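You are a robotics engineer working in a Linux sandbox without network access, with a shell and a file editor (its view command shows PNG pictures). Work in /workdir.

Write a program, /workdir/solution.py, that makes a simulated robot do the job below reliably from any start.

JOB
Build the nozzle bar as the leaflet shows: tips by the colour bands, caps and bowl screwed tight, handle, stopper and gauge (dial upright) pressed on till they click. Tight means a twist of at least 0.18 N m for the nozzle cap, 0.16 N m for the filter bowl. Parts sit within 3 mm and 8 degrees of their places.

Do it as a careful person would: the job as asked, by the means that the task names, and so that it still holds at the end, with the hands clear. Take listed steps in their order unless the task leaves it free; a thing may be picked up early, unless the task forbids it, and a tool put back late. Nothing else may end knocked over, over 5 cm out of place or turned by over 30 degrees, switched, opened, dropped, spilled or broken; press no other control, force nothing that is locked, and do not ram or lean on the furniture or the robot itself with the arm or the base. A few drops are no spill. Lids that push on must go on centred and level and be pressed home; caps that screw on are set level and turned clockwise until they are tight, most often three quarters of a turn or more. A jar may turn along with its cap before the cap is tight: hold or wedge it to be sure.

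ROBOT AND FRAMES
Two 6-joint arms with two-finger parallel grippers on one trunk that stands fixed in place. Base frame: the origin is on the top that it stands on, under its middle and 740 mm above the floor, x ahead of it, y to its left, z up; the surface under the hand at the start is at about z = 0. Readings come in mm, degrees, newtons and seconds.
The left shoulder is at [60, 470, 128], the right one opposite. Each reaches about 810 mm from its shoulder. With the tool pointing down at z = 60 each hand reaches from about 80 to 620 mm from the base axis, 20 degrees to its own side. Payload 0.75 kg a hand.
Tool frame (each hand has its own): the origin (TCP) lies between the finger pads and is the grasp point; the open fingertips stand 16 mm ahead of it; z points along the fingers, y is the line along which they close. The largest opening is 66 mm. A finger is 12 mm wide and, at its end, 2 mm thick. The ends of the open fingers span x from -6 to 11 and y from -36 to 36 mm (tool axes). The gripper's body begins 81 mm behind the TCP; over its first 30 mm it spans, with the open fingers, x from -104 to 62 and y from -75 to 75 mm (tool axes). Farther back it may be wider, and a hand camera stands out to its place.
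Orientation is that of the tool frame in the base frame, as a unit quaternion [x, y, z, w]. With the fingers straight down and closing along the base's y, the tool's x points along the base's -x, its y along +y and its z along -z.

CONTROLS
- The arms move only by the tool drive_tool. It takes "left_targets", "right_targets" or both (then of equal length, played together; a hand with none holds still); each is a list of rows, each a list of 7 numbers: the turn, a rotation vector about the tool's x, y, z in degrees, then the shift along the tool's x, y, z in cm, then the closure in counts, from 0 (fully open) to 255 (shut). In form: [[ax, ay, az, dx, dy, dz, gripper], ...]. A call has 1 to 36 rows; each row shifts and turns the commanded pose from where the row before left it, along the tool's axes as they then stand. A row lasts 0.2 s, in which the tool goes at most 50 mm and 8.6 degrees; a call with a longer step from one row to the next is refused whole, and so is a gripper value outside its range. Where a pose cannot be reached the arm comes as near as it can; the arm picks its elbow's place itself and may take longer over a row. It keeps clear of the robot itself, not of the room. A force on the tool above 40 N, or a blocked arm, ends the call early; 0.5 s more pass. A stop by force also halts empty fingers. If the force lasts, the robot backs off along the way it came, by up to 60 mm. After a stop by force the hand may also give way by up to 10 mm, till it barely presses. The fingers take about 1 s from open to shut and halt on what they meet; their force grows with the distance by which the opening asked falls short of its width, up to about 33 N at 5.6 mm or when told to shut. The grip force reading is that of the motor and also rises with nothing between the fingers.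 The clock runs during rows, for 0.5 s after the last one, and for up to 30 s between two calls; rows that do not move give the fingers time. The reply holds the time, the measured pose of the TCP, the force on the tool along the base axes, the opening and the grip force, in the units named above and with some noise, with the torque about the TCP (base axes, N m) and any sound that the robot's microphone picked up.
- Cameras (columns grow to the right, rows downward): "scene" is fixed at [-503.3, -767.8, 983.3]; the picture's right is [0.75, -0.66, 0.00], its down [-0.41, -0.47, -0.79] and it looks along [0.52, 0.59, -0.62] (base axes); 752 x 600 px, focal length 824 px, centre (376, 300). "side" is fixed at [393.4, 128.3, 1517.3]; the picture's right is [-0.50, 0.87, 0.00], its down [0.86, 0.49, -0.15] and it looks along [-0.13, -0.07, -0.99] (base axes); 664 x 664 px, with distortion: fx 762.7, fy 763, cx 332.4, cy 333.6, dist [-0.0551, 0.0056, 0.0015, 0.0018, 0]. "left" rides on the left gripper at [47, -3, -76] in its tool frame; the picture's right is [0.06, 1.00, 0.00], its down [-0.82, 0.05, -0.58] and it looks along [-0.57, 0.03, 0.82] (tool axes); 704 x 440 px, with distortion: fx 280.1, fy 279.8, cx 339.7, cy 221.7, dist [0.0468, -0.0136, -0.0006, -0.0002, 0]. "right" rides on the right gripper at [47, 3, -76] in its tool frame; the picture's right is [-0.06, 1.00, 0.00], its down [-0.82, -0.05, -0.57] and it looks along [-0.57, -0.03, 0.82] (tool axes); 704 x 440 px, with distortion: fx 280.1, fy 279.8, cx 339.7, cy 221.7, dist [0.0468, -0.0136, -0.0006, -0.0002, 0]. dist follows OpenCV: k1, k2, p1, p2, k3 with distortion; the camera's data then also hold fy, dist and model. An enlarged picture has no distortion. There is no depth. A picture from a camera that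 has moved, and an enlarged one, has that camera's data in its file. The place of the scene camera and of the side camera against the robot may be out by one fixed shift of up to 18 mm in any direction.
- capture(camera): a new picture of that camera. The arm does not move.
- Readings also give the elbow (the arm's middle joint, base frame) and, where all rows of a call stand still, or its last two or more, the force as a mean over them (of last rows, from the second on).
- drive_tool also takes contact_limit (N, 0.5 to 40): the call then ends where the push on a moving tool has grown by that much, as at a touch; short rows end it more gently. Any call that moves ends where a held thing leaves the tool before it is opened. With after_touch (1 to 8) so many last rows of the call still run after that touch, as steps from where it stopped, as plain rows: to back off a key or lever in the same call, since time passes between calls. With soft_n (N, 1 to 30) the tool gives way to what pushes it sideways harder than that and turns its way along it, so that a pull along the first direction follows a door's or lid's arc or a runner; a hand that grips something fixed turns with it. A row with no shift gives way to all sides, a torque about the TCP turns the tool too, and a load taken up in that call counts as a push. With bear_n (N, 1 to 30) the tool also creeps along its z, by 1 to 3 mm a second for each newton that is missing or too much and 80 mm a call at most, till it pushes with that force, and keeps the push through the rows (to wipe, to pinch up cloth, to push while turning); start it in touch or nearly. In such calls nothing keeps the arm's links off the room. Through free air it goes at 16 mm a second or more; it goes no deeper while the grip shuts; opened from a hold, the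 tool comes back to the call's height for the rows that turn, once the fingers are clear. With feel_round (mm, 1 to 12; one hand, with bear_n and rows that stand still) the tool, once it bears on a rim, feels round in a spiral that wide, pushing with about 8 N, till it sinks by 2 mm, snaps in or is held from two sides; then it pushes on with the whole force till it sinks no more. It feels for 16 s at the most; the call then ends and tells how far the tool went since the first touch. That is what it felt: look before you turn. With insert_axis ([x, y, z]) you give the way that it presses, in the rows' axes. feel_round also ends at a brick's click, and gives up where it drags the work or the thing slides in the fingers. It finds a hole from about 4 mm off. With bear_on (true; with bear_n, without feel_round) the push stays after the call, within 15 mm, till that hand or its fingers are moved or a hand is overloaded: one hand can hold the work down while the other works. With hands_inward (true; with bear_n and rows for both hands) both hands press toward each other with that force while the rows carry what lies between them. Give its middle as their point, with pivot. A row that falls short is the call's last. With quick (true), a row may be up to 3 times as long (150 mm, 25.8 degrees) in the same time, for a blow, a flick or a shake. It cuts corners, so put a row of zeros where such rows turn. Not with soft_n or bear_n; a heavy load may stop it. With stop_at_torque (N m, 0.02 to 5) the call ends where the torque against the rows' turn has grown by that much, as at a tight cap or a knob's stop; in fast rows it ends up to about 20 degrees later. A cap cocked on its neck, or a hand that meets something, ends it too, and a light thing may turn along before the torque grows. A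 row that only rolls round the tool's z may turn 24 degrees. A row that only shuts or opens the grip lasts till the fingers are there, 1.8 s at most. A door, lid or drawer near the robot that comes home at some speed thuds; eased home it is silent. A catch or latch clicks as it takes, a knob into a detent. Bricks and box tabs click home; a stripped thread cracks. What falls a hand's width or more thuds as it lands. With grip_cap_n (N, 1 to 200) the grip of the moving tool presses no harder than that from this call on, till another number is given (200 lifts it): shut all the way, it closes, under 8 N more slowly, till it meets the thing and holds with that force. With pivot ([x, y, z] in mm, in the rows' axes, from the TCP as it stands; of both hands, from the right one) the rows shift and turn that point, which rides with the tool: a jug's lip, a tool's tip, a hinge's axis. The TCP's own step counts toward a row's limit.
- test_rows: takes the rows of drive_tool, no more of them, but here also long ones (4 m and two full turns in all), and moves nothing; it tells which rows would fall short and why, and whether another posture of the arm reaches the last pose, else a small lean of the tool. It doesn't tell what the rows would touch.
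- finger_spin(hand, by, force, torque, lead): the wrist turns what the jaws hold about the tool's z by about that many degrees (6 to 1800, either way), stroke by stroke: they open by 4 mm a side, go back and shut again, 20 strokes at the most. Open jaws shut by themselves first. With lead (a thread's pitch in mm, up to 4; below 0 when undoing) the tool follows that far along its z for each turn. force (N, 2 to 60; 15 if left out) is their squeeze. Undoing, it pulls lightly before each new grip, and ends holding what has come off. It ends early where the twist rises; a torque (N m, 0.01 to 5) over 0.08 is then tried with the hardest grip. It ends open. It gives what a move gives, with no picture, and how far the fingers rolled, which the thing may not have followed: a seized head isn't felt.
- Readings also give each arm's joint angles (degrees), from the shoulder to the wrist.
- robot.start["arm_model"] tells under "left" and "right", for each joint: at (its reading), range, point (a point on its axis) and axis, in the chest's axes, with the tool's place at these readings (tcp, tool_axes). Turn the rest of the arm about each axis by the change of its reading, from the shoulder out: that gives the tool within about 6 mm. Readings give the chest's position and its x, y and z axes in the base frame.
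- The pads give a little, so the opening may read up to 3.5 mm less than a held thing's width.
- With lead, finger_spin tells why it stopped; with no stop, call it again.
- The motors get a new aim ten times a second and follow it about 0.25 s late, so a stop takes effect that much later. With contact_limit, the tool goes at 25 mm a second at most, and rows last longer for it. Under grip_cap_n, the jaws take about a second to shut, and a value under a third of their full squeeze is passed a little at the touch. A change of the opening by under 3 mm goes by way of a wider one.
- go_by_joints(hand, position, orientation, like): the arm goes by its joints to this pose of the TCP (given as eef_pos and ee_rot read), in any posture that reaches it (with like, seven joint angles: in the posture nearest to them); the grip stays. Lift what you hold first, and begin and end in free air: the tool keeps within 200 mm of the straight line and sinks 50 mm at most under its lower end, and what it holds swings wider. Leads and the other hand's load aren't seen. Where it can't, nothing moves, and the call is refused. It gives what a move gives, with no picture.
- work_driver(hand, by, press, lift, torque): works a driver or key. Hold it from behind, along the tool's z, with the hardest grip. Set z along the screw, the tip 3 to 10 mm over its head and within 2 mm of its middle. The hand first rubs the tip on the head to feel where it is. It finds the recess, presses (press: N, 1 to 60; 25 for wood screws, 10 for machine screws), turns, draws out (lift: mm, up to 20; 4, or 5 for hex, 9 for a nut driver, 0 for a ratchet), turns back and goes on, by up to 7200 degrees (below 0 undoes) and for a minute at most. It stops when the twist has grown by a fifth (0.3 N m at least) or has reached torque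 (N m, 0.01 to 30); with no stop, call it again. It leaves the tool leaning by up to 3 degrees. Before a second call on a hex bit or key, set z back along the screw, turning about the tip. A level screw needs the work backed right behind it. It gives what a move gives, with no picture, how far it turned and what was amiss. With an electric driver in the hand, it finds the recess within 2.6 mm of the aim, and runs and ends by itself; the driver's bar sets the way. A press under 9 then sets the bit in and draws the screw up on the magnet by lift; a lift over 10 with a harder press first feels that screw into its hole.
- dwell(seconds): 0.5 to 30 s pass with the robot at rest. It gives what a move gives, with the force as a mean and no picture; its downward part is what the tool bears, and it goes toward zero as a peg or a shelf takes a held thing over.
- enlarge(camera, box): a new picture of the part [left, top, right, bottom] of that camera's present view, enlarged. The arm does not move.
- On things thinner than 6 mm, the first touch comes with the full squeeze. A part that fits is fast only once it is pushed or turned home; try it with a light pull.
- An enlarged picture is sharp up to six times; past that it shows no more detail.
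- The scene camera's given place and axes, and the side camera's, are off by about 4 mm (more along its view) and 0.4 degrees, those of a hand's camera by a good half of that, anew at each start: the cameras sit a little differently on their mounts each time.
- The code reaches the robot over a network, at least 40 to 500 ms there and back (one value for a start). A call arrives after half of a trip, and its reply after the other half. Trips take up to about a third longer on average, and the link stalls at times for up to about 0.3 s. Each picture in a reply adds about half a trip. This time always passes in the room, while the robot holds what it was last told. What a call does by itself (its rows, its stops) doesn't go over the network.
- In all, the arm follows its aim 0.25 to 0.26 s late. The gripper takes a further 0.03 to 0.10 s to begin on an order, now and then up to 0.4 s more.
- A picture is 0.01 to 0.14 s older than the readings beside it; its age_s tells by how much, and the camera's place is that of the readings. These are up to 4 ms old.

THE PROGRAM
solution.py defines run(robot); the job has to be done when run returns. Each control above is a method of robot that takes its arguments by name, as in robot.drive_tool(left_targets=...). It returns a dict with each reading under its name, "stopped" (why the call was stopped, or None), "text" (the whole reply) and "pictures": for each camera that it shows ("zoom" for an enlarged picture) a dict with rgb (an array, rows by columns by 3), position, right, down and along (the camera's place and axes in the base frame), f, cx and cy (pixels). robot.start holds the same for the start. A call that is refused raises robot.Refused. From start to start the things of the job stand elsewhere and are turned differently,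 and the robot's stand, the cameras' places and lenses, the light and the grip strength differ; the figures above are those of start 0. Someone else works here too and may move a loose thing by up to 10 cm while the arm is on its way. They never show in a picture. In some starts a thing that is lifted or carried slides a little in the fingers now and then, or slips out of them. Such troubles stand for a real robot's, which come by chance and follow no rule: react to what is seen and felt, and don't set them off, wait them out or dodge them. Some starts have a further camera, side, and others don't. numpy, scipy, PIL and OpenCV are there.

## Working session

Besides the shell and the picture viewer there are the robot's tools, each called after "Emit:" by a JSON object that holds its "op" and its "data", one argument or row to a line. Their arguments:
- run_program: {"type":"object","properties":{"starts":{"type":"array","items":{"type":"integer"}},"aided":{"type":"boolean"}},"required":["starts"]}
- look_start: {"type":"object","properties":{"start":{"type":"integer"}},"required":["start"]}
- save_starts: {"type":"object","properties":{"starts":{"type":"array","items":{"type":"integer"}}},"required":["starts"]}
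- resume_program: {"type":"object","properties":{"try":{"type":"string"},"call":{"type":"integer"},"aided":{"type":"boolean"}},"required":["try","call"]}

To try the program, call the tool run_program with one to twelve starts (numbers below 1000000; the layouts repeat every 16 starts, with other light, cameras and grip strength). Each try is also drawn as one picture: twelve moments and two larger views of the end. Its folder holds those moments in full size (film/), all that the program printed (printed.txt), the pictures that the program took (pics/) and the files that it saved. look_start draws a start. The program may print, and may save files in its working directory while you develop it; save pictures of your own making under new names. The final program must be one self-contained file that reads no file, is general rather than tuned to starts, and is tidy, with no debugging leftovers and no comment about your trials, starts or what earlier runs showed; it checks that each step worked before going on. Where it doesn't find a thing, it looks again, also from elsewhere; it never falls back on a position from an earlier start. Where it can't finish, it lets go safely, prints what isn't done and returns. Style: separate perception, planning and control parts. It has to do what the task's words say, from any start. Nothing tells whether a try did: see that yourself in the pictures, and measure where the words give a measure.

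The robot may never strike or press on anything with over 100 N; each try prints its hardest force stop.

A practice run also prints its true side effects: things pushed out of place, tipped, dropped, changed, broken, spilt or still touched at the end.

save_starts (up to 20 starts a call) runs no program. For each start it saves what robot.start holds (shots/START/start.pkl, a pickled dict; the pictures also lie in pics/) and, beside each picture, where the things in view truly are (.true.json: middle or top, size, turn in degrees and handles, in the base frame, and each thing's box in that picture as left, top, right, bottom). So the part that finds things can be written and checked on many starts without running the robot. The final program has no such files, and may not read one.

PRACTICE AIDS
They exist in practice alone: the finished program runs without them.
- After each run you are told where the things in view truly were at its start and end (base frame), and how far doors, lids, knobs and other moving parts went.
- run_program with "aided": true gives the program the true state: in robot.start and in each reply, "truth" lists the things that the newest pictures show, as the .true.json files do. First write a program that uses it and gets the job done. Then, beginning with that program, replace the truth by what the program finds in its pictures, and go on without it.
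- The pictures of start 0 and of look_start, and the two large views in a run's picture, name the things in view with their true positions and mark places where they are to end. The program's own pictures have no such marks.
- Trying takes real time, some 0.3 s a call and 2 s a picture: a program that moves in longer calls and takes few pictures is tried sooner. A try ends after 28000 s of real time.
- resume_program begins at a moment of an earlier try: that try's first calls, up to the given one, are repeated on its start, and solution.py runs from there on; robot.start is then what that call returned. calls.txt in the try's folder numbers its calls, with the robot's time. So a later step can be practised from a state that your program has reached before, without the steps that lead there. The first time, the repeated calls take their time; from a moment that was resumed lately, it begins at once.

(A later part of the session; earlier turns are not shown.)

```bash
cd /workdir; cat src/40_fit* src/50_survey*
```

```text
# ======================================================================================
# Perception: pictures, and fitting a model's edges to them
# ======================================================================================

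def tone(rgb):
    """Logarithmic lightness and two colour shares; shade changes mainly the first."""
    red, green, blue = rgb[..., 0], rgb[..., 1], rgb[..., 2]
    top = np.maximum(np.maximum(red, green), np.maximum(blue, 0))
    light = np.log(0.5 * top + np.maximum(red + green + blue, 0) / 6 + 15)
    return np.stack([light, (red - green) / (top + 35), (blue - green) / (top + 35)], -1)


def likeness(seen, expected, light=0.45):
    """From 0 to 1: how well seen tones agree with expected ones."""
    off = seen - expected
    width = 0.07 + 0.13 * np.hypot(expected[..., 1], expected[..., 2]) + 0.08 * (expected[..., 0] < 4.3)
    miss = (off[..., 0] / light) ** 2 + (off[..., 1] ** 2 + off[..., 2] ** 2) / width ** 2
    return 1 / (1 + (miss / 4) ** 2)


def paint_map(tones, *paints):
    """How much each pixel looks like one of these paints, lit from above or from the side."""
    return np.max([likeness(tones, tone(colour).astype(np.float32))
                   for paint in paints for colour in PALETTE[PAINT[paint]]], axis=0)


def table_colour(rgb, guess=None):
    """The table's colour in a picture: the commonest one that is near the guess."""
    pixels = cv2.resize(rgb, None, fx=0.2, fy=0.2, interpolation=cv2.INTER_AREA).reshape(-1, 3)
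    tones = tone(pixels.astype(float))
    colour = TABLE_COLOUR if guess is None else guess
    for width in (0.15, 0.08, 0.05) if guess is None else (0.05,):
        alike = (np.linalg.norm(tones[:, 1:] - tone(colour)[1:], axis=1) < width) & (tones[:, 0] > 4.4)
        if alike.mean() > 0.03:
            lit = tones[:, 0] >= np.quantile(tones[alike, 0], 0.3)
            colour = np.median(pixels[alike & lit], axis=0)
    return colour


class View:
    """A picture without distortion, balanced on the table's colour, with the camera's pose in the
    world and the solids that ride in front of its lens."""

    def __init__(self, picture, table=None):
        rgb = picture["rgb"]
        self.size = np.array(rgb.shape[1::-1])
        self.focal = np.array([picture["f"], picture.get("fy", picture["f"])], float)
        self.centre = np.array([picture["cx"], picture["cy"]], float) - 0.5
        self.table = table_colour(rgb, table)
        if np.any(picture.get("dist", 0)):
            K = np.array([[self.focal[0], 0, self.centre[0]], [0, self.focal[1], self.centre[1]], [0, 0, 1]])
            zoom = 1 + max(picture["dist"][0], 0)
            self.focal *= zoom
            maps = cv2.initUndistortRectifyMap(K, np.array(picture["dist"], float), None, K * (zoom, zoom, 1),
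                                               rgb.shape[1::-1], cv2.CV_32FC1)
            rgb = cv2.remap(rgb, *maps, cv2.INTER_CUBIC, borderMode=cv2.BORDER_REPLICATE)
        gain = (TABLE_COLOUR / self.table).astype(np.float32)
        self.rgb = cv2.GaussianBlur(rgb * gain, (0, 0), 0.6)
        axes = np.array([picture["right"], picture["down"], picture["along"]], float).T
        self.camera = frame(picture["position"], Rotation.from_matrix(axes).as_matrix())
        self.riders = []

    @property
    def eye(self):
        return self.camera[:3, 3]

    def local(self, points):
        return (np.asarray(points, float) - self.eye) @ self.camera[:3, :3]

    def pixels(self, points):
        """Where points of the world appear."""
        local = self.local(points)
        return local[..., :2] / np.maximum(local[..., 2:], 1) * self.focal + self.centre

    def scale(self, points):
        """Pixels for a millimetre at these points."""
        return self.focal[0] / np.maximum(self.local(points)[..., 2], 20)

    def rays(self, pixels):
        flat = (np.asarray(pixels, float) - self.centre) / self.focal
        return unit(np.concatenate([flat, np.ones_like(flat[..., :1])], -1)) @ self.camera[:3, :3].T

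    def ground(self, pixel, height):
        """The point at this height that appears at the pixel."""
        ray = self.rays(pixel)
        return self.eye + ray * (height - self.eye[2]) / min(ray[2], -0.05)

    def cast(self, scene, rays):
        return cast(scene + [(solid, self.camera @ T) for solid, T in self.riders], self.eye, rays)

    def holds(self, pixels, margin=3):
        return ((pixels >= margin) & (pixels <= self.size - 1 - margin)).all(-1)

    def colours(self, pixels):
        """The colours at a grid of pixels."""
        return cv2.remap(self.rgb, pixels.astype(np.float32), None, cv2.INTER_LINEAR,
                         borderMode=cv2.BORDER_REPLICATE)


def expected_tone(paint, normal):
    lit = np.clip(normal[:, 2:], -0.3, 1)
    return tone(PALETTE[paint, 0] * lit + PALETTE[paint, 1] * (1 - lit))


class Outline:
    """The edges of a model that other solids don't hide in a view: points in the model's axes,
    directions across the edges in the picture, and for both sides the tone expected and whether
    it is the model's own. Distances across the edges count in grains: so many pixels as the model
    may be out by."""

    def __init__(self, view, solids, pose, others, density, slack):
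        self.view = view
        own = placed(solids, pose)
        scene = own + others
        points, directions = [], []
        for solid, T in own:
            spacing = max(density / view.scale(carry(T, solid.middle)), 0.7)
            p, d = solid.edges(carry(inverse(T), view.eye), spacing)
            points.append(carry(T, p))
            directions.append(d @ T[:3, :3].T)
        points, directions = np.vstack(points), np.vstack(directions)
        pixels = view.pixels(points)
        across = unit(view.pixels(points + 0.01 * directions) - pixels)[:, ::-1] * (1, -1)
        keep = view.holds(pixels) & (view.local(points)[:, 2] > 20)
        sight = points[keep] - view.eye
        keep[keep] = view.cast(scene, unit(sight))[0] > np.linalg.norm(sight, axis=1) - 1.0
        points, pixels, across = points[keep], pixels[keep], across[keep]

        def beside(offset):
            _, normal, paint, which = view.cast(scene, view.rays(pixels + offset * across))
            return expected_tone(paint, normal), (which >= 0) & (which < len(own))

        tones, is_own = (np.stack(pair, 1) for pair in zip(beside(-1.3), beside(1.3)))
        hair = 0.1 * view.scale(points)[:, None]
        keep = np.linalg.norm(beside(-hair)[0] - beside(hair)[0], axis=1) > 0.1
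        keep &= (np.linalg.norm(tones[:, 0] - tones[:, 1], axis=1) > 0.12) & is_own.any(1)
        self.points, self.across = carry(inverse(pose), points[keep]), across[keep]
        self.tones, self.own = tones[keep], is_own[keep]
        self.grain = max(1.0, slack * np.median(view.scale(points))) if len(points) else 1.0
        self.spots = self.weights = None

    def places(self, pose):
        return (self.view.pixels(carry(pose, self.points)) * self.across).sum(1) / self.grain

    def slopes(self, pose):
        """How each point moves across its edge with a small change of the pose."""
        p = self.view.local(carry(pose, self.points))
        pull = self.across * self.view.focal / p[:, 2:] / self.grain
        force = np.c_[pull, -(pull * p[:, :2]).sum(1) / p[:, 2]] @ self.view.camera[:3, :3].T @ pose[:3, :3]
        return np.c_[force, np.cross(self.points, force)]

    def find_edges(self, pose, reach, choices=5):
        """Notes, for each point, the likeliest edges in the picture within reach."""
        steps = int(reach * self.grain) + 4
        offsets = np.arange(-steps, steps + 1)
        grid = self.view.pixels(carry(pose, self.points))[:, None] + offsets[:, None] * self.across[:, None]
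        along = self.across[:, None, ::-1] * (1, -1)
        strip = sum(self.view.colours(grid + way * along) for way in (-1, 0, 1)) / 3
        slope = np.linalg.norm(strip[:, 4:-2] - strip[:, 2:-4], axis=2)
        before, at, after = slope[:, :-2], slope[:, 1:-1], slope[:, 2:]
        tones = tone(strip)
        inner, outer = tones[:, 2:-6], tones[:, 6:-2]
        weight = ((at > before) & (at >= after)) * at ** 2 / (at ** 2 + 8 ** 2) * self.view.holds(grid[:, 4:-4])
        for side, seen in enumerate((inner, outer)):
            floor = np.where(self.own[:, side], 0.03, 0.3)[:, None]
            weight = weight * (floor + (1 - floor) * likeness(seen, self.tones[:, side, None]))
        scale = (0.6, 1, 1)
        step, due = (inner - outer) * scale, (self.tones[:, 0] - self.tones[:, 1]) * scale
        agreement = np.clip((unit(step) * unit(due)[:, None]).sum(2), 0, 1)
        size = np.linalg.norm(step, axis=2) / np.linalg.norm(due, axis=1)[:, None]
        weight = weight * (0.1 + 0.9 * agreement ** 2) * np.minimum(size / 0.4, 1) ** 2
        best = np.argsort(-weight, axis=1)[:, :choices]
        fine = np.clip((after - before) / (2 * np.maximum(2 * at - before - after, 1e-6)), -0.5, 0.5)
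        self.spots = np.take_along_axis(offsets[4:-4] + fine, best, 1) / self.grain + self.places(pose)[:, None]
        self.weights = np.take_along_axis(weight, best, 1)

    def gaps(self, pose):
        return self.spots - self.places(pose)[:, None]

    def support(self, gaps, width):
        """How well edges in the picture back each point; gaps lead from points to edges."""
        return (self.weights * np.exp(-0.5 * (gaps / width) ** 2)).max(-1)

    def likeliest_change(self, pose, covariance, tries=600):
        """Of many changes drawn from the covariance, the one that the edges back best, and how coarse it is."""
        slopes = self.slopes(pose)
        values, vectors = np.linalg.eigh(covariance)
        root = vectors * np.sqrt(np.maximum(values, 0))
        motion = slopes @ root
        strengths, modes = np.linalg.eigh(motion.T @ motion / len(motion))
        strengths = np.sqrt(np.maximum(strengths, 0))
        width = max(1.5, 0.2 * strengths[-1], 0.5 * strengths[-4])
        draws = np.random.default_rng(0).normal(size=(tries, 6)) * (strengths > 0.7 * width) * 1.2
        draws[0] = 0
        changes = draws @ (root @ modes).T
        gaps = self.gaps(pose).astype(np.float32) - (changes @ slopes.T).astype(np.float32)[..., None]
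        total = self.support(gaps, width).mean(1) - 0.004 * (draws ** 2).sum(1)
        return changes[total.argmax()], width


@dataclass
class Fit:
    """A model's pose in the world, what the picture alone tells about small changes of it, and
    the share of its outline that the picture backs."""
    pose: np.ndarray
    information: np.ndarray
    score: float = 0.0
    outline: Outline = None

    @property
    def covariance(self):
        return np.linalg.inv(self.information + np.linalg.inv(spread(100, 30)))

    @property
    def count(self):
        return len(self.outline.points) if self.outline else 0


def fit(view, solids, guess, covariance, others=(), passes=3, density=5, slack=0.2):
    """Fits a model's edges to a view; the covariance is that of changes to the guessed pose."""
    prior = np.linalg.inv(covariance)
    pose, width, result = guess, 2.0, Fit(guess, np.zeros((6, 6)))
    for number in range(passes):
        line = Outline(view, solids, pose, list(others), density * (1.6 if number == 0 else 1), slack)
        if len(line.points) < 6:
            break
        if number == 0:
            slopes = line.slopes(pose)
            sway = np.sqrt(np.quantile(((slopes @ covariance) * slopes).sum(1), 0.8))
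            line.find_edges(pose, np.clip(2.5 * sway, 4, 70))
            jump, width = line.likeliest_change(pose, covariance)
            pose = pose @ nudge(jump)
        else:
            line.find_edges(pose, 2.5 * width + 2)
        for sigma in np.geomspace(width, max(0.3 * width, 0.9), 6):
            gaps, slopes = line.gaps(pose), line.slopes(pose) / sigma
            belief = line.weights * np.exp(-0.5 * (gaps / sigma) ** 2)
            belief /= belief.sum(1, keepdims=True) + 0.2
            information = slopes.T @ (slopes * belief.sum(1)[:, None]) / 4
            pull = slopes.T @ (belief * gaps).sum(1) / sigma / 4 - prior @ change(guess, pose)
            pose = pose @ nudge(np.linalg.solve(information + prior, pull))
        width = max(0.5 * width, 1.5)
        result = Fit(pose, information, float(line.support(line.gaps(pose), 1.3).mean()), line)
    return result


# ======================================================================================
# Perception: finding the fixed things
# ======================================================================================

TABLE_XS, TABLE_YS = (-60, 860), (-760, 760)
BAND_COLOURS = tuple(TIPS)


def best_placement(views, probes, headings, step):
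    """The level pose at which a model's probes best match the views; a probe is (points, paints, weight)."""
    margin = 400
    xs, ys = (np.arange(low - margin, high + margin, step) for low, high in (TABLE_XS, TABLE_YS))
    ground = np.stack([*np.meshgrid(xs, ys, indexing="ij"), np.zeros((len(xs), len(ys)))], -1)
    inner, layers = margin // step, []
    for points, paints, weight in probes:
        for height in np.unique(points[:, 2]):
            layer = 0
            for view in views:
                pixels = view.pixels(ground + height * EZ)
                layer = layer + paint_map(tone(view.colours(pixels)), *paints) * view.holds(pixels)
            layers.append((cv2.blur(layer, (2, 2)) * weight / len(points), points[points[:, 2] == height]))
    best = (-np.inf, None)
    for turn in headings:
        total = 0
        for layer, points in layers:
            for dx, dy in np.rint((points @ rot(EZ * turn).T)[:, :2] / step).astype(int) + inner:
                total = total + layer[dx:dx + len(xs) - 2 * inner, dy:dy + len(ys) - 2 * inner]
        i, j = np.unravel_index(total.argmax(), total.shape)
        if total[i, j] > best[0]:
            best = (total[i, j], frame((xs[i + inner], ys[j + inner], 0), rot(EZ * turn)))
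    return best[1]


def grid(xs, ys, zs):
    return np.array(list(itertools.product(xs, ys, zs)), float)


def spot_bar(views):
    between = (-210, -140, -70, 0, 70, 140, 205)
    probes = [(grid((-13, 13), NECK_YS, [BAR_TOP]), BAND_COLOURS, 1.0),
              (grid([0], between, [BAR_TOP]), ["grey"], 1.0),
              (grid([0], between, [BAR_TOP]), BAND_COLOURS, -1.0),
              (grid((-8, 8), [STOPPER_Y], [PORT_TOP]), ["red"], 0.3),
              (grid([0], (285, 298), [40]), ["brass"], 0.3)]
    return best_placement(views, probes, np.arange(-180, 180, 1.5) * DEG, 5)


def spot_rack(views):
    along = np.linspace(-1, 1, 12) * (RACK_HALF[1] - 8)
    probes = [(grid((-13, 13), along, [RACK_TOP]), ["white"], 1.0),
              (grid((-45, 45), along, [RACK_TOP]), ["white"], -1.0),
              (grid([0], np.array([-1, 1]) * (RACK_HALF[1] + 18), [RACK_TOP]), ["white"], -0.2)]
    return best_placement(views, probes, np.arange(-90, 90, 1.5) * DEG, 5)


def spot_leaflet(views):
    def on_sheet(ys, ups):
        return np.round([up * LEAFLET_UP + y * EY for y in ys for up in ups], 1)

    half, length = LEAFLET_HALF, LEAFLET_LENGTH
    across, upward = np.linspace(15 - half, half - 15, 5), np.linspace(15, length - 15, 4)
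    probes = [(on_sheet(across, upward), ["white"], 2.0),
              (on_sheet((-half - 15, half + 15), upward), ["white"], -0.5),
              (on_sheet(across, (-15, length + 15)), ["white"], -0.5)]
    return best_placement(views, probes, np.arange(-60, 61, 3) * DEG, 8)


def fit_level(views, solids, pose, shift, turn_deg, others):
    """Fits a thing that stands level on the table to several views."""
    free = [0, 1, 5]
    for share in (1, 0.3):
        covariance = spread((shift * share, shift * share, 1.5), (0.3, 0.3, turn_deg * share))
        information, pull = np.linalg.inv(covariance), np.zeros(6)
        for view in views:
            found = fit(view, solids, pose, covariance, others)
            if found.score > 0.3:
                weight = np.linalg.inv(found.covariance + spread(1, 0.2))
                information, pull = information + weight, pull + weight @ change(pose, found.pose)
        x, y, turn = np.linalg.solve(information[np.ix_(free, free)], pull[free])
        pose = pose @ frame((x, y, 0), rot(EZ * turn))
    return pose


def band_colours(views, bar):
    """The colour of the band at each neck, from the points of it that nothing hides."""
    scene, colours = placed(bar_solids(["grey"] * len(NECK_YS)), bar), []
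    for y in NECK_YS:
        points = carry(bar, grid((-12, -8, 8, 12), (y - 11, y + 11), [BAR_TOP]))
        votes = np.zeros(len(BAND_COLOURS))
        for view in views:
            pixels, sights = view.pixels(points), points - view.eye
            clear = view.holds(pixels) & (view.cast(scene, unit(sights))[0] > np.linalg.norm(sights, axis=1) - 3)
            tones = tone(view.colours(pixels[None]))[0]
            votes += [paint_map(tones, colour) @ (clear * view.scale(points)) for colour in BAND_COLOURS]
        colours.append(BAND_COLOURS[votes.argmax()])
    return colours
```

```bash
cd /workdir; cat src/55_parts* src/57_world*
```

```text
# ======================================================================================
# Perception: the loose parts
# ======================================================================================

SPOTTED_PAINTS = sorted({kind.paint for kind in KINDS})


def blobs(view, known):
    """Patches of a part's paint and size that the known solids don't explain: kinds and pixel."""
    stride = 2 if view.size[0] > 500 else 1
    tones = tone(view.rgb[::stride, ::stride])
    maps = np.array([paint_map(tones, paint) for paint in (*SPOTTED_PAINTS, "table", "grey")])
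    labels = np.where(maps.max(0) > 0.4, maps.argmax(0), -1)
    pixels = np.stack(np.meshgrid(*(np.arange(0, size, 2 * stride) for size in view.size)), -1)
    _, _, behind, which = (a.reshape(*pixels.shape[:2], -1)[..., 0]
                           for a in view.cast(known, view.rays(pixels).reshape(-1, 3)))
    on_rack = np.isin(which, [number for number, (solid, _) in enumerate(known) if solid in RACK])
    for number, paint in enumerate(SPOTTED_PAINTS):
        hidden = (cv2.dilate(np.uint8((which >= 0) & ~on_rack), np.ones((3, 3)))
                  | cv2.dilate(np.uint8(behind == PAINT[paint]), np.ones((5, 5))))
        hidden = cv2.resize(hidden, labels.shape[::-1], interpolation=cv2.INTER_NEAREST)
        mask = cv2.morphologyEx(np.uint8((labels == number) & (hidden == 0)), cv2.MORPH_CLOSE, np.ones((3, 3)))
        _, _, stats, middles = cv2.connectedComponentsWithStats(mask)
        kinds = [kind for kind in KINDS if kind.paint == paint]
        for count, pixel in zip(stats[1:, cv2.CC_STAT_AREA], middles[1:] * stride):
            point = view.ground(pixel, 15)
            area = count * (stride / view.scale(point)) ** 2
            on_table = TABLE_XS[0] < point[0] < TABLE_XS[1] and TABLE_YS[0] < point[1] < TABLE_YS[1]
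            if (on_table and view.scale(point) > 0.5 and count > 5
                    and 0.1 * kinds[0].width ** 2 < area < 7 * max(kind.reach for kind in kinds) ** 2):
                yield kinds, pixel


class Patch:
    """A square of a view about a point: for each paint, how much better than the known solids it
    explains each cell."""
    CELLS = 24

    def __init__(self, view, point, half, known):
        self.view, self.step = view, half / self.CELLS * view.scale(point)
        offsets = np.arange(-self.CELLS, self.CELLS + 1) * self.step
        pixels = view.pixels(point) + np.stack(np.meshgrid(offsets, offsets), -1)
        self.rays, self.shape = view.rays(pixels).reshape(-1, 3), pixels.shape[:2]
        depth, _, behind, _ = view.cast(known, self.rays)
        tones = tone(view.colours(pixels))
        like = np.array([paint_map(tones, paint) for paint in PAINTS], np.float32)
        self.clear = view.holds(pixels) & (depth.reshape(self.shape) > np.linalg.norm(point - view.eye) - 8)
        self.gains = (like - np.take_along_axis(like, behind.reshape(1, *self.shape), 0)) * self.clear

    def paints(self, part):
        _, _, paint, which = cast(part.solids, self.view.eye, self.rays)
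        return np.where(which >= 0, paint, -1).reshape(self.shape)

    def gain(self, part):
        """By how many cells a part explains the patch better, and that as a share of its own cells."""
        paints = self.paints(part)
        cells = paints >= 0
        gain = np.take_along_axis(self.gains, paints[None], 0)[0][cells].sum()
        return gain, gain / max((cells & self.clear).sum(), 0.6 * cells.sum(), 1)

    def spill(self, part):
        """The share of the cells round a part that show its paint too."""
        cells = np.uint8(self.paints(part) >= 0)
        width = 1 + 2 * int(np.ceil(2 / self.step))
        inner, outer = (cv2.dilate(cells, np.ones((size, size))) for size in (width, width + 4))
        ring = (outer > inner) & self.clear
        return (self.gains[PAINT[part.kind.paint]][ring] > 0.3).sum() / (ring.sum() + 1)

    def slide(self, part, reach):
        """Slides a part along the table to where it explains the patch best; tells its gain there."""
        paints = self.paints(part)
        total = sum(cv2.filter2D(self.gains[paint], -1, np.float32(paints == paint), borderType=cv2.BORDER_CONSTANT)
                    for paint in np.unique(paints[paints >= 0])) + np.zeros(self.shape)
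        offsets = np.stack(np.meshgrid(*[np.arange(-self.CELLS, self.CELLS + 1)] * 2), -1) * self.step
        total[np.linalg.norm(offsets, axis=2) > reach * self.view.scale(part.middle)] = -np.inf
        best = np.unravel_index(total.argmax(), self.shape)
        middle = self.view.ground(self.view.pixels(part.middle) + offsets[best], part.middle[2])
        part.pose = frame(middle - part.middle) @ part.pose
        return total[best]


def resting_poses(kind):
    for tilt_deg in kind.tilts:
        count = 1 if tilt_deg % 180 == 0 else 16
        turns = np.arange(12) * np.pi / 12 if kind is HANDLE and count == 1 else np.arange(count) * 2 * np.pi / count
        yield from (kind.resting(tilt_deg, turn) for turn in turns)


def stands(part):
    return tilt(part.pose) < 12 * DEG


def refit(view, part, others, shift=2.5):
    """Fits a resting part's edges; one that doesn't stand may lean on something."""
    level = abs(part.pose[2, 2]) > np.cos(12 * DEG)
    covariance = (spread_at(part.pose, frame(part.middle), (shift, shift, 2), (0.8, 0.8, 3 * shift)) if level
                  else spread_at(part.pose, frame(part.middle), (shift, shift, 2.5), (5, 5, 3 * shift)))
    return fit(view, part.kind.solids, part.pose, covariance, others, slack=part.kind.slack)


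def recognise(view, pixel, kinds, known, rack, closely=False):
    """The part, of one of these kinds and resting in any way, that a view shows near a pixel."""
    choices, apart = (9, 20 * DEG) if closely else (2, 40 * DEG)
    reach = max(kind.reach for kind in kinds)
    patch = Patch(view, view.ground(pixel, 15), 2 * reach + 8, known)

    def beside_rack(point):
        return RACK[0].distance(carry(inverse(rack), [(*point[:2], 5)]))[0]

    guesses = []
    for kind in kinds:
        for pose in resting_poses(kind):
            for floor in (0, kind.pocket if pose[2, 2] > 0.9 else RACK_TOP):
                height = carry(pose, kind.middle)[2] + floor
                point = view.ground(pixel, height)
                if floor == 0 or beside_rack(point) < reach:
                    part = Part(kind, frame((*point[:2], floor)) @ pose, np.linalg.norm(point - view.eye))
                    gain = patch.slide(part, reach + 6)
                    if (beside_rack(part.middle) < -2) == (floor > 0):
                        guesses.append((gain * (1.1 if stands(part) else 1), part))
    guesses.sort(key=lambda guess: -guess[0])
    tried, matches = [], []
    for gain, part in guesses:
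        alike = any(other.kind is part.kind and angle_between(other.pose[:3, 2], part.pose[:3, 2]) < apart
                    and (part.kind is not HANDLE or abs(other.pose[:3, 1] @ part.pose[:3, 1]) > np.cos(apart))
                    for other in tried)
        if alike or len(tried) == choices or gain <= max(0.6 * guesses[0][0], 0):
            continue
        tried.append(part)
        found = refit(view, part, known)
        if closely:
            middle = carry(found.pose, part.kind.middle)
            back = view.ground(view.pixels(middle), part.middle[2]) - middle
            found = refit(view, Part(part.kind, frame(back) @ found.pose), known)
        part = Part(part.kind, found.pose, part.seen_from)
        gain, share = patch.gain(part)
        if share > 0.2 and found.score > 0.27 and found.count >= 20 and patch.spill(part) < 0.2:
            matches.append((gain / guesses[0][0], (found.score - 0.25) * found.count + 12 * stands(part), found.count, part))
    count = np.mean([match[2] for match in matches]) if matches else 1
    return max(matches, key=lambda match: match[0] + match[1] / count, default=[None])[-1]


def pocket_is_filled(view, rack, known):
    """Whether the stopper, which is as white as the rack, covers its pocket; None if that isn't seen."""
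    middle = rack @ frame((0, STOPPER_POCKET_Y, RACK_TOP))
    hole, rim = carry(middle, grid((-3, 0, 3), (-3, 0, 3), [0])), carry(middle, grid((-18, 18), (-15, 0, 15), [0]))
    pixels = view.pixels(hole)
    depths = view.cast(known, view.rays(pixels))[0] - np.linalg.norm(hole - view.eye, axis=1)
    if not view.holds(pixels, 15).all() or depths.min() < -3 or view.scale(hole[0]) < 0.75:
        return None
    inside, outside = (tone(view.colours(view.pixels(points)[None]))[0] for points in (hole, rim))
    if np.abs(inside[:, 1:]).max() > 0.2:
        return None
    return bool(np.quantile(inside[:, 0], 0.2) > np.quantile(outside[:, 0], 0.7) - 0.45)


def is_gone(view, part, known):
    """Whether a view shows just the table and the known solids about where a part should be."""
    if not view.holds(view.pixels(part.middle), 20) or view.scale(part.middle) < 0.6:
        return False
    doubt = 0.03 * np.linalg.norm(part.middle - view.eye)
    patch = Patch(view, part.middle, part.kind.reach + doubt + 4, known)
    cells = patch.paints(part) >= 0
    return bool((patch.clear & cells).sum() > 0.8 * cells.sum()
                and patch.slide(Part(part.kind, part.pose), doubt) < -0.35 * cells.sum())


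def dial_turn(view, pose):
    """How far about the gauge's axis the top of the dial's print lies from the pose's x, if it is legible."""
    angles = np.arange(360) * DEG
    if angle_between(pose[:3, 2], view.eye - carry(pose, GAUGE.height * EZ)) > 70 * DEG:
        return None

    def ring(radii):
        points = np.stack([np.outer(radii, np.cos(angles)), np.outer(radii, np.sin(angles)),
                           np.full((len(radii), 360), GAUGE.height)], -1)
        return tone(view.colours(view.pixels(carry(pose, points)))).mean(0)

    def smooth(values, width):
        return cv2.GaussianBlur(np.tile(values, 3)[None], (0, 0), width)[0, 360:720]

    redness = smooth(ring(np.linspace(4, 8.5, 8))[:, 1], 4)
    if redness.max() - np.median(redness) < 0.08:
        return None
    turn = angles[redness.argmax()] - 135 * DEG
    light = ring(np.linspace(16.3, 18.2, 4))[:, 0]
    ticks = ((smooth(light, 6) - light) * np.exp(16j * angles)).sum()
    return turn + np.clip(wrap(np.angle(ticks) / 16 - turn, 22.5 * DEG), -6 * DEG, 6 * DEG)


def read_dial(view, part):
    """Turns a gauge's pose about its axis so that its x points to the top of the dial's print."""
    turn = dial_turn(view, part.pose) if part.kind is GAUGE else None
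    if turn is not None:
        part.pose, part.dial_read = part.pose @ frame(R=rot(EZ * turn)), True


def is_turned_right(part, bar):
    """Whether a gauge's print is upright from the bar's front, or a handle's wings lie along the bar."""
    turn, turns = heading((inverse(bar) @ part.pose)[:3, 0]), part.kind.turns
    return not turns or part.turn_known and abs(wrap(turn, 2 * np.pi / turns)) < 4 * DEG


class World:
    """What is known of the table: the fixed things, the parts in the bar and the loose parts."""

    def __init__(self, bar, bands):
        self.bar = bar
        self.set_bands(bands)
        self.base, self.rack, self.leaflet = np.eye(4), None, None
        self.fitted, self.loose, self.mirages = [], [], []

    def set_bands(self, bands):
        self.bands, self.bar_model = bands, bar_solids(bands)

    @property
    def furniture(self):
        scene = placed(ROBOT, self.base) + placed(BRACKETS, self.bar)
        return scene + [entry for solids, pose in ((RACK, self.rack), (LEAFLET, self.leaflet)) if pose is not None
                        for entry in placed(solids, pose)]

    def solids(self, without=None, loose=True):
        parts = self.fitted + (self.loose if loose else [])
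        return (self.furniture + placed(self.bar_model, self.bar)
                + [entry for part in parts if part is not without for entry in part.solids])

    def fit_bar(self, view, covariance, others=()):
        parts = [entry for part in self.fitted + self.loose for entry in part.solids]
        return fit(view, self.bar_model, self.bar, covariance, self.furniture + parts + list(others))

    def forget(self, part):
        self.loose = [other for other in self.loose if other is not part]
        self.fitted = [other for other in self.fitted if other is not part]

    def is_plausible(self, part):
        """Whether a loose part can be where it seems: within reach, not inside a fixed thing, and
        not where a close look has twice shown none."""
        fixed = [entry for entry in self.solids(loose=False) if entry[0] not in RACK]
        points = np.vstack([carry(part.pose, part.kind.corners), part.middle])
        return (min(np.linalg.norm(part.middle - carry(self.base, foot)) for foot in ARM_FEET) < 760
                and distance_to(fixed, points).min() > -7
                and sum(other.kind is part.kind and np.linalg.norm(other.middle - part.middle) < 40
                        for other in self.mirages) < 2)

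    def note(self, part):
        """Adds a loose part, unless a nearer camera has seen one in that place."""
        rivals = [other for other in self.loose
                  if np.linalg.norm(other.middle - part.middle) < 0.5 * (other.kind.width + part.kind.width)]
        if all(other.seen_from > part.seen_from for other in rivals):
            self.loose = [other for other in self.loose if other not in rivals] + [part]

    def in_pocket(self, part):
        return part.kind is STOPPER and np.linalg.norm(change(self.rack @ STOPPER_POCKET, part.pose)[:3]) < 8

    def take_stock(self, view):
        """Brings the list of loose parts up to date with a view."""
        fixed = self.solids(loose=False)
        self.loose = [part for part in self.loose if not is_gone(view, part, fixed)]
        filled = pocket_is_filled(view, self.rack, fixed)
        if filled is not None:
            self.loose = [part for part in self.loose if not self.in_pocket(part)]
            self.loose += [Part(STOPPER, self.rack @ STOPPER_POCKET, 0)] if filled else []
        for kinds, pixel in blobs(view, fixed):
            if not any(part.kind in kinds and part.seen_from < np.linalg.norm(part.middle - view.eye) + 20
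                       and np.linalg.norm(view.ground(pixel, part.middle[2]) - part.middle)
                       < part.kind.reach + 0.025 * np.linalg.norm(part.middle - view.eye)
                       for part in self.loose):
                others = [entry for part in self.loose if part.kind not in kinds for entry in part.solids]
                part = recognise(view, pixel, kinds, fixed + others, self.rack)
                if part and self.is_plausible(part):
                    self.note(part)
```

```bash
cd /workdir; cat src/60_linkage* src/65_planner*
```

```text
# ======================================================================================
# Planning: an arm's kinematics
# ======================================================================================

JOINT_RANGE = np.array([(-170, 170), (-100, 66), (21, 172), (-170, 170), (12, 122), (-170, 170)]) * DEG
UPPER_ARM, FOREARM, HAND, ELBOW_BEND = 305.85, 300.0, 199.75, 11.227 * DEG


class Linkage:
    """Six joints: waist, shoulder, elbow, forearm roll, wrist and tool roll."""

    def __init__(self, shoulder, mirrored):
        self.shoulder = np.array(shoulder, float)
        self.signs = np.array([-1, 1, 1, -1, 1, -1]) if mirrored else np.ones(6)

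    def frames(self, angles):
        """A point on each joint's axis, that axis, and the tool's pose."""
        waist, shoulder, elbow, twist, wrist, roll = angles * self.signs
        plane = rot(EZ * waist)
        bend = self.shoulder + plane @ rot(EY * (shoulder + ELBOW_BEND))[:, 2] * UPPER_ARM
        fore = plane @ rot(EY * (shoulder + elbow)) @ rot(EZ * twist)
        centre = bend + fore[:, 2] * FOREARM
        R = fore @ rot(EY * wrist) @ rot(EZ * roll)
        points = np.array([self.shoulder, self.shoulder, bend, centre, centre, centre])
        axes = np.array([EZ, plane[:, 1], plane[:, 1], fore[:, 2], fore[:, 1], R[:, 2]])
        return points, axes * self.signs[:, None], frame(centre + R[:, 2] * HAND, R)

    def pose(self, angles):
        return self.frames(angles)[2]

    def jacobian(self, angles):
        """The small change of the tool's pose, in its own axes, for each joint."""
        points, axes, T = self.frames(angles)
        return np.c_[np.cross(axes, T[:3, 3] - points) @ T[:3, :3], axes @ T[:3, :3]].T

    def friction(self, angles):
        """How far each joint trails its command; the shoulder does so the more, the farther it reaches."""
        lever = np.linalg.norm((self.frames(angles)[0][2:4].mean(0) - self.shoulder)[:2])
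        return np.array([0.24, 0.13 + lever / 660, 0.4, 0.15, 0.09, 0.12]) * DEG

    def meets_itself(self, angles):
        """Whether the gripper's body comes too near the shoulder."""
        body = carry(self.pose(angles), [(0, y, -97) for y in (-30, 0, 30)])
        return np.linalg.norm(body - self.shoulder + 14 * EZ, axis=1).min() < 143

    def angles(self, T):
        """The angles for a pose of the tool, elbow up; out of reach, those of the stretched arm."""
        way = T[:3, 3] - T[:3, 2] * HAND - self.shoulder
        out, span = np.hypot(*way[:2]), np.linalg.norm(way)
        cosine = (UPPER_ARM ** 2 + span ** 2 - FOREARM ** 2) / (2 * UPPER_ARM * span)
        upper = np.arctan2(out, way[2]) - np.arccos(np.clip(cosine, -1, 1))
        fore = np.arctan2(out - UPPER_ARM * np.sin(upper), way[2] - UPPER_ARM * np.cos(upper))
        M = (rot(EZ * heading(way)) @ rot(EY * fore)).T @ T[:3, :3]
        return self.signs * [heading(way), upper - ELBOW_BEND, fore - upper + ELBOW_BEND, heading(M[:, 2]),
                             np.arccos(np.clip(M[2, 2], -1, 1)), np.arctan2(M[2, 1], -M[2, 0])]


def within_range(angles, spare=0):
    return bool(((angles >= JOINT_RANGE[:, 0] + spare) & (angles <= JOINT_RANGE[:, 1] - spare)).all())


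# ======================================================================================
# Planning: grasps, places and routes
# ======================================================================================

PITCHES = np.array([0, 2, 4, 6, 9, 13, 18, 24, 31, 38, 45, 52]) * DEG
TURNS = np.arange(24) * 15 * DEG
DETOUR_COST = 7.0
CARRY_HEIGHTS = (75, 105, 135, 180, 240)

# Balls (x, y, z, radius) that cover the gripper's body, its camera and the wrist.
BODY_BALLS = np.array([*[(x, y, -97, 19) for x in (-18, 18) for y in (-60, -30, 0, 30, 60)],
                       *[(x, y, -98, 19) for x in (-88, -62, -40, 46) for y in (-14, 14)],
                       (55, 0, -92, 24), (-78, 0, -118, 28), (48, 0, -120, 26),
                       (0, 0, -135, 44), (0, 0, -170, 42), (0, 0, -200, 44)], float)


@functools.lru_cache(maxsize=64)
def empty_hand(opening):
    """Balls in the tool's axes that cover the hand."""
    sections = np.array([(z, *xs, *ys) for z, xs, ys in FINGER_BULK])[::-1]
    levels = [[np.interp(z, sections[:, 0], column) for column in sections.T] for z in np.linspace(16, -62, 9)]
    points = [(x, side * (opening / 2 + y), z) for z, x0, x1, *ys in levels
              for x in np.linspace(x0, x1, 4) for y in ys for side in (-1, 1)]
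    return np.vstack([np.c_[points, np.zeros(len(points))], BODY_BALLS])


class Obstacles:
    def __init__(self, scene):
        self.solids, self.scene = scene, [(solid, inverse(T)) for solid, T in scene]
        self.middles = np.array([carry(T, solid.middle) for solid, T in scene])
        self.reaches = np.array([solid.reach for solid, _ in scene])

    def gap(self, points, radii, enough=30.0):
        """The least gap between balls and these solids or the table."""
        least = min(enough, (points[:, 2] - radii).min())
        near = cdist(self.middles, points) - self.reaches[:, None] - radii < least
        for number in np.flatnonzero(near.any(1)):
            solid, T = self.scene[number]
            least = min(least, (solid.distance(carry(T, points[near[number]])) - radii[near[number]]).min())
        return least

    def hand_gap(self, tool, balls, enough=30.0):
        return self.gap(carry(tool, balls[:, :3]), balls[:, 3], enough)

    def arm_gap(self, arm, angles, balls):
        joints, _, tool = arm.linkage.frames(angles + arm.offsets)
        forearm = carry(arm.base, np.linspace(joints[2], joints[3], 7)[:-1])
        return min(self.hand_gap(arm.base @ tool, balls), self.gap(forearm, np.full(6, 40.0)))


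def outward(arm, point):
    return unit((point - carry(arm.base, arm.linkage.shoulder)) * (1, 1, 0))


def within_reach(arm, tool):
    """The pose, leaned about its origin as little as brings it within the arm's reach; or None."""
    hinge = np.cross(outward(arm, tool[:3, 3]), EZ)
    for lean in sorted(np.arange(-40, 41, 2) * DEG, key=abs):
        leaned = frame(tool[:3, 3], rot(hinge * lean) @ tool[:3, :3])
        if within_range(arm.angles_for(leaned), np.array([0, 0, 3, 0, 0, 0]) * DEG):
            return leaned
    return None


def joint_cost(arm, tool):
    """How awkward a pose is for an arm's joints; infinite if they can't take it with room to spare."""
    angles = arm.angles_for(tool)
    if not within_range(angles, np.array([5, 3, 0, 15, 4, 10]) * DEG) or arm.linkage.meets_itself(angles):
        return np.inf
    stretch = max(0, 53 * DEG - angles[2]) / (17 * DEG)
    return stretch ** 2 + 0.5 * abs(angles[3]) + 0.25 * abs(angles[5] - arm.angles[5])


def crowding(obstacles, tool, balls, ways_out):
    """How cramped a hand is at a pose and on its ways out; infinite if it doesn't fit."""
    if obstacles.hand_gap(tool, balls, 0) < -0.5:
        return np.inf
    gap = min(obstacles.hand_gap(pose, balls, 10) for pose in (lifted(tool, 8), *ways_out))
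    return (10 - gap) ** 2 / 14 if gap > 0 else np.inf


def lean(hold):
    """The angle between the fingers and the way in which the held part goes on."""
    return angle_between(hold[:3, 2], -EZ)


def between_fingers(hold, kind):
    """A part's pose in the tool's axes once the fingers have centred and squared it."""
    axis = hold[:3, 2]
    by_ends = abs(axis[1]) > 0.7
    pinch = kind.middle if by_ends else kind.pinch * EZ
    R = swing(axis, axis * ((0, 1, 0) if by_ends else (1, 0, 1))) @ hold[:3, :3]
    return frame(carry(hold, pinch) * (1, 0, 1) - R @ pinch, R)


def way_cost(arms, start, end):
    """A rough cost of taking a part from one point to another: high if no one arm reaches both."""
    spans = [[np.linalg.norm((point - arm.linkage.shoulder)[:2]) for point in (start, end)] for arm in arms]
    return min(DETOUR_COST, *(max(first - 550, 0) / 25 + max(last - 550, 0) / 20 for first, last in spans)
               ) + np.linalg.norm(end - start) / 500


@dataclass
class Grasp:
    """A way to grip a part: its pose in the tool's axes, its width, and the opening to come with."""
    arm: "Arm"
    hold: np.ndarray
    width: float
    opening: float
    cost: float

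    def tool(self, pose):
        return pose @ inverse(self.hold)


@dataclass
class Placing:
    """A pose to bring a held part to: in its socket, or else on the table."""
    pose: np.ndarray
    in_socket: bool
    cost: float


def closing_lines(arm, part):
    """The directions along which the fingers can close on a part, with its width, a cost, and the
    point between the fingers."""
    kind, R = part.kind, part.pose[:3, :3]
    if kind is HANDLE:
        lines = [(R @ rot(EZ * turn * DEG) @ (way * EX), kind.width, abs(turn) / 15)
                 for turn in (0, -12, 12) for way in (-1, 1)] + [(way * R[:, 1], HANDLE_SPAN, 2) for way in (-1, 1)]
    else:
        level = abs(R[2, 2]) > np.cos(12 * DEG)
        first = unit(np.cross(R[:, 2], outward(arm, part.middle) if level else EZ))
        lines = [(rot(R[:, 2] * turn) @ first, kind.width, 0) for turn in TURNS]
    lines = [(*line, carry(part.pose, kind.pinch * EZ)) for line in lines]
    lines += [(way * R[:, 2], kind.height, 3, part.middle) for way in (-1, 1)]
    return [(line, width, cost + 4 * abs(line[2]), pinch) for line, width, cost, pinch in lines if abs(line[2]) < 0.55]


class Planner:
    def __init__(self, world, arms):
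        self.world, self.arms = world, arms
        self.failures = []  # arms and poses of the tool at which a grip went wrong

    def obstacles(self, without=None):
        return Obstacles(self.world.solids(without))

    # ----- gripping

    def mistrust(self, arm, tool):
        return sum(6 for other, failed in self.failures if other is arm
                   and np.linalg.norm(change(failed, tool) * (1, 1, 1, 50, 50, 50)) < 30)

    def grasps(self, part, obstacles, pitches=PITCHES, deeper=0):
        """For each arm and each lean of the fingers, the best ways to grip a part; cheapest first."""
        kind, found = part.kind, {}
        for arm in self.arms:
            for (closing, width, cost, pinch), pitch in itertools.product(closing_lines(arm, part),
                                                                          np.unique(np.r_[-pitches, pitches])):
                along = rot(closing * pitch) @ unit(closing * closing[2] - EZ)
                R = np.c_[np.cross(closing, along), closing, along]
                tool = frame(pinch - R @ kind.pad + deeper * along, R)
                hold = inverse(tool) @ part.pose
                key = (arm.hand, width, round(np.arctan2(hold[0, 2], -hold[2, 2]) / DEG),
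                       round(heading(hold[1, :3]) / DEG) if kind.turns else 0)
                cost += lean(hold) / (12 * DEG) + abs(pitch) / (30 * DEG) + joint_cost(arm, tool) + self.mistrust(arm, tool)
                if kind in TIPS.values() and lean(hold) > 100 * DEG:
                    continue
                for spare, extra in ((15, 0), (8, 1.5)):
                    if cost + extra < (found[key].cost if key in found else np.inf):
                        opening = min(width + spare, FULL_OPENING)
                        total = cost + extra + crowding(obstacles, tool, empty_hand(opening),
                                                        (backed(tool, 22), backed(tool, 50)))
                        if total < (found[key].cost if key in found else np.inf):
                            found[key] = Grasp(arm, hold, width, opening, total)
        return sorted(found.values(), key=lambda grasp: grasp.cost)

    # ----- placing

    def best_turn(self, grasp, kind, pose, turns, rise, obstacles):
        """Of these turns about a part's axis, given with a cost, the best one to bring it to a pose."""
        balls, best = empty_hand(min(grasp.width + 8, FULL_OPENING)), (np.inf, None)
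        for turn, extra in turns:
            turned = pose @ frame(R=rot(EZ * turn))
            tool = grasp.tool(turned)
            cost = extra + (np.pi - tilt(tool)) / (30 * DEG)
            if cost < best[0]:
                cost += max(joint_cost(grasp.arm, tool), joint_cost(grasp.arm, lifted(tool, rise)))
            if cost < best[0]:
                cost += crowding(obstacles, lifted(tool, 2), balls, (lifted(tool, rise + 15), backed(tool, 35)))
            if cost < best[0]:
                best = (cost, turned)
        return best

    def free_turns(self, grasp, pose):
        """All turns about a part's axis, counted from one at which the fingers close level and across the arm."""
        across = np.cross(pose[:3, 2], outward(grasp.arm, pose[:3, 3]) if abs(pose[2, 2]) > 0.9 else EZ)
        return heading(across @ pose[:3, :3]) - heading(grasp.hold[1, :3]) + TURNS

    def seating(self, grasp, step, obstacles, turn_known=True):
        """The best way to bring a held part to its socket; a wrong way round costs another grip."""
        kind = step.kind
        pose = self.world.bar @ frame((0, step.y, step.rest))
        if lean(grasp.hold) > 75 * DEG:
            return None
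        keyed = kind.turns and turn_known
        turns = [(2 * np.pi * k / kind.turns, 0) for k in range(kind.turns if keyed else 0)]
        turns += [(turn, 5 if keyed else 0.7 * abs(np.sin(turn + heading(grasp.hold[1, :3]) - np.pi / 2)))
                  for turn in self.free_turns(grasp, pose)]
        cost, pose = self.best_turn(grasp, kind, pose, turns, step.entry + 4 - step.rest, obstacles)
        cost += max(lean(grasp.hold) / (10 * DEG) - 2, 0) ** 2
        return Placing(pose, True, cost) if cost < np.inf else None

    def direct(self, part, step, obstacles, seatings, pitches=PITCHES):
        """The cheapest grasp that takes a part straight to its socket, and the cost in all."""
        best = (np.inf, None)
        for grasp in self.grasps(part, obstacles, pitches):
            if grasp.cost < best[0]:
                key = (grasp.arm.hand, grasp.width, *np.round(grasp.hold[:3, 2 - 2 * bool(part.kind.turns):3], 2).ravel())
                if key not in seatings:
                    seatings[key] = self.seating(grasp, step, obstacles, part.turn_known)
                if seatings[key] and grasp.cost + seatings[key].cost < best[0]:
                    best = (grasp.cost + seatings[key].cost, grasp)
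        return best

    def roomy_spots(self, kind, obstacles):
        """Free spots on the table: some that both arms reach, and one that is handy for each."""
        points = grid(np.arange(110, 470, 20), np.arange(-300, 301, 20), [0])
        room = distance_to(obstacles.solids, points + 10 * EZ) - kind.reach
        spans = np.array([np.linalg.norm((points - carry(arm.base, arm.linkage.shoulder))[:, :2], axis=1)
                          for arm in self.arms])
        cramped = np.where(room > 14, np.maximum(60 - room, 0) / 12, np.inf)
        cramped += np.maximum(170 - np.linalg.norm(points, axis=1), 0) / 20
        spots = []
        for span, count in ((spans.max(0), 4), *((span, 1) for span in spans)):
            cost = cramped + ((span - 380) / 110) ** 2
            for _ in range(count):
                spots.append(points[cost.argmin()])
                cost[np.linalg.norm(points - spots[-1], axis=1) < 45] = np.inf
        return spots

    def has_room(self, grasp, kind, pose):
        """Whether a held part and the opened hand keep clear of all else at a pose on the table."""
        obstacles = self.obstacles()
        return (distance_to(obstacles.solids, carry(pose, kind.corners)).min() > 5
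                and obstacles.hand_gap(lifted(grasp.tool(pose), 5), empty_hand(min(grasp.width + 8, FULL_OPENING))) > 0)

    def stopovers(self, step, obstacles):
        """Poses on the table from which a part can go to its socket, with what that costs: first
        standing ones, then lying ones."""
        kind, seatings = step.kind, {}
        spots = self.roomy_spots(kind, obstacles)
        for tilt_deg, turns, pitches in ((0, TURNS[:12:3] if kind is HANDLE else [0], PITCHES[[0, 2, 4, 6]]),
                                         (kind.tilts[1], TURNS[::2], PITCHES[6:])):
            poses = [frame(spot) @ kind.resting(tilt_deg, turn) for spot in spots for turn in turns]
            costs = [self.direct(Part(kind, pose), step, obstacles, seatings, pitches)[0] for pose in poses]
            yield sorted(((cost, pose) for cost, pose in zip(costs, poses) if cost < np.inf), key=lambda s: s[0])

    def setting_down(self, grasp, kind, stopovers, obstacles):
        """The best of these stopovers to bring a held part to."""
        best = None
        for onward, pose in stopovers:
            if best and onward + DETOUR_COST >= best.cost:
                break
            turns = (0, np.pi) if kind is HANDLE else self.free_turns(grasp, pose)
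            cost, pose = self.best_turn(grasp, kind, pose, [(turn, 0) for turn in turns], 15, obstacles)
            if cost + onward + DETOUR_COST < (best.cost if best else np.inf):
                best = Placing(pose, False, cost + onward + DETOUR_COST)
        return best

    def choose_grasp(self, part, step):
        """The grasp with which a part's way to its socket begins, or None."""
        obstacles = self.obstacles(part)
        cost, best = self.direct(part, step, obstacles, {})
        if cost > DETOUR_COST + 3:
            grasps = self.grasps(part, obstacles)
            for stopovers in self.stopovers(step, obstacles) if grasps else ():
                for grasp in grasps:
                    if stopovers and grasp.cost + DETOUR_COST + stopovers[0][0] < cost:
                        placing = self.setting_down(grasp, part.kind, stopovers, obstacles)
                        if placing and grasp.cost + placing.cost < cost:
                            cost, best = grasp.cost + placing.cost, grasp
                if best:
                    break
        return best

    def choose_placing(self, grasp, step, turn_known, socket=True):
        """Where to take a part that is in the hand, or None."""
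        obstacles = self.obstacles()
        best = self.seating(grasp, step, obstacles, turn_known) if socket else None
        if not best or best.cost > DETOUR_COST + 3:
            for stopovers in self.stopovers(step, obstacles):
                options = [best, self.setting_down(grasp, step.kind, stopovers, obstacles)]
                best = min(filter(None, options), key=lambda placing: placing.cost, default=None)
                if best:
                    break
        return best

    def stroke(self, arm, part, opening):
        """The least and the most roll of the longest stroke with which a hand can turn a part."""
        obstacles, balls, ends = self.obstacles(part), empty_hand(opening), []
        for way in (-1, 1):
            turn = 0
            while (abs(arm.roll + turn + way * 10 * DEG) < 160 * DEG
                   and obstacles.hand_gap(arm.tool @ frame(R=rot(EZ * (turn + way * 10 * DEG))), balls) > 3):
                turn += way * 10 * DEG
            ends.append(arm.roll + turn)
        length = min(ends[1] - ends[0], 150 * DEG)
        least = np.clip(arm.roll - length / 2, ends[0], ends[1] - length)
        return least, least + length

    # ----- looking and travelling

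    def vantage(self, point, distance, arms=None, away_from=None):
        """An arm and a pose from which its camera sees a point, by choice from another side."""
        obstacles, balls, best = self.obstacles(), empty_hand(FULL_OPENING), (np.inf, None, None)
        scene = self.world.solids(loose=False)
        for arm, turn, slant in itertools.product(arms or self.arms, TURNS[::2], (0, 15, 30, 45)):
            hinge = np.cross(outward(arm, point), EZ)
            R = rot(hinge * slant * DEG) @ rot(EZ * turn) @ np.diag([-1, 1, -1])
            tool = frame(point - R @ (20 - 0.25 * distance, 0, distance), R)
            sight = point - carry(tool, arm.mount[:3, 3])
            cost = slant / 15 + joint_cost(arm, tool) + (0 if away_from is None else 6 * unit(sight) @ away_from)
            if cost < best[0] and obstacles.hand_gap(tool, balls) > 24:
                cost += 3 * (cast(scene, point - sight, unit(sight)[None])[0][0] < np.linalg.norm(sight) - 30)
                best = min(best, (cost, arm, tool), key=lambda option: option[0])
        return best[1:]

    def route(self, arm, goal, load=None):
        """A path to a pose: up, over and down, no higher than it needs to be; or None."""
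        obstacles, balls = self.obstacles(), empty_hand(round(arm.opening))
        if load:
            balls = np.vstack([balls, np.c_[carry(load.pose, load.kind.corners), 0 * load.kind.corners[:, 0]]])
        ends = (arm.tool, goal)
        bottoms = [(carry(T, balls[:, :3])[:, 2] - balls[:, 3]).min() for T in ends]
        wanted = min(obstacles.hand_gap(T, balls, 14) for T in ends) - 3
        best = (-np.inf, None)
        for height, tucked in itertools.product(CARRY_HEIGHTS, (False, True)):
            up, over = (within_reach(arm, lifted(T, max(height - bottom, 0))) for T, bottom in zip(ends, bottoms))
            if up is None or over is None:
                continue
            corners = [arm.angles_for(up), arm.angles_for(over)]
            if tucked:
                middle = arm.pose((corners[0] + corners[1]) / 2)
                span = np.linalg.norm((middle[:3, 3] - carry(arm.base, arm.linkage.shoulder))[:2])
                middle = within_reach(arm, frame(outward(arm, middle[:3, 3]) * (330 - span)) @ middle)
                if middle is None:
                    continue
                corners.insert(1, arm.angles_for(middle))
            sweep = [angles for a, b in zip(corners, corners[1:])
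                     for angles in np.linspace(a, b, int(np.abs(b - a).max() / (3 * DEG)) + 2)[1:]]
            climb, descent = arm.line(up), arm.line(goal, over)
            lowest = min((carry(arm.pose(angles), balls[:, :3])[:, 2] - balls[:, 3]).min() for angles in sweep)
            short = np.linalg.norm(change(up, over) * (1, 1, 1, 60, 60, 60)) < 30
            spare = min(min(obstacles.arm_gap(arm, angles, balls) for angles in sweep) - (wanted if short else 16),
                        min(obstacles.arm_gap(arm, angles, balls) for angles in (climb + descent)[::2]) - wanted,
                        lowest - 65)
            if spare > best[0]:
                best = (spare, climb + sweep + descent)
            if spare >= 0:
                break
        return best[1] if best[0] > -10 else None
```

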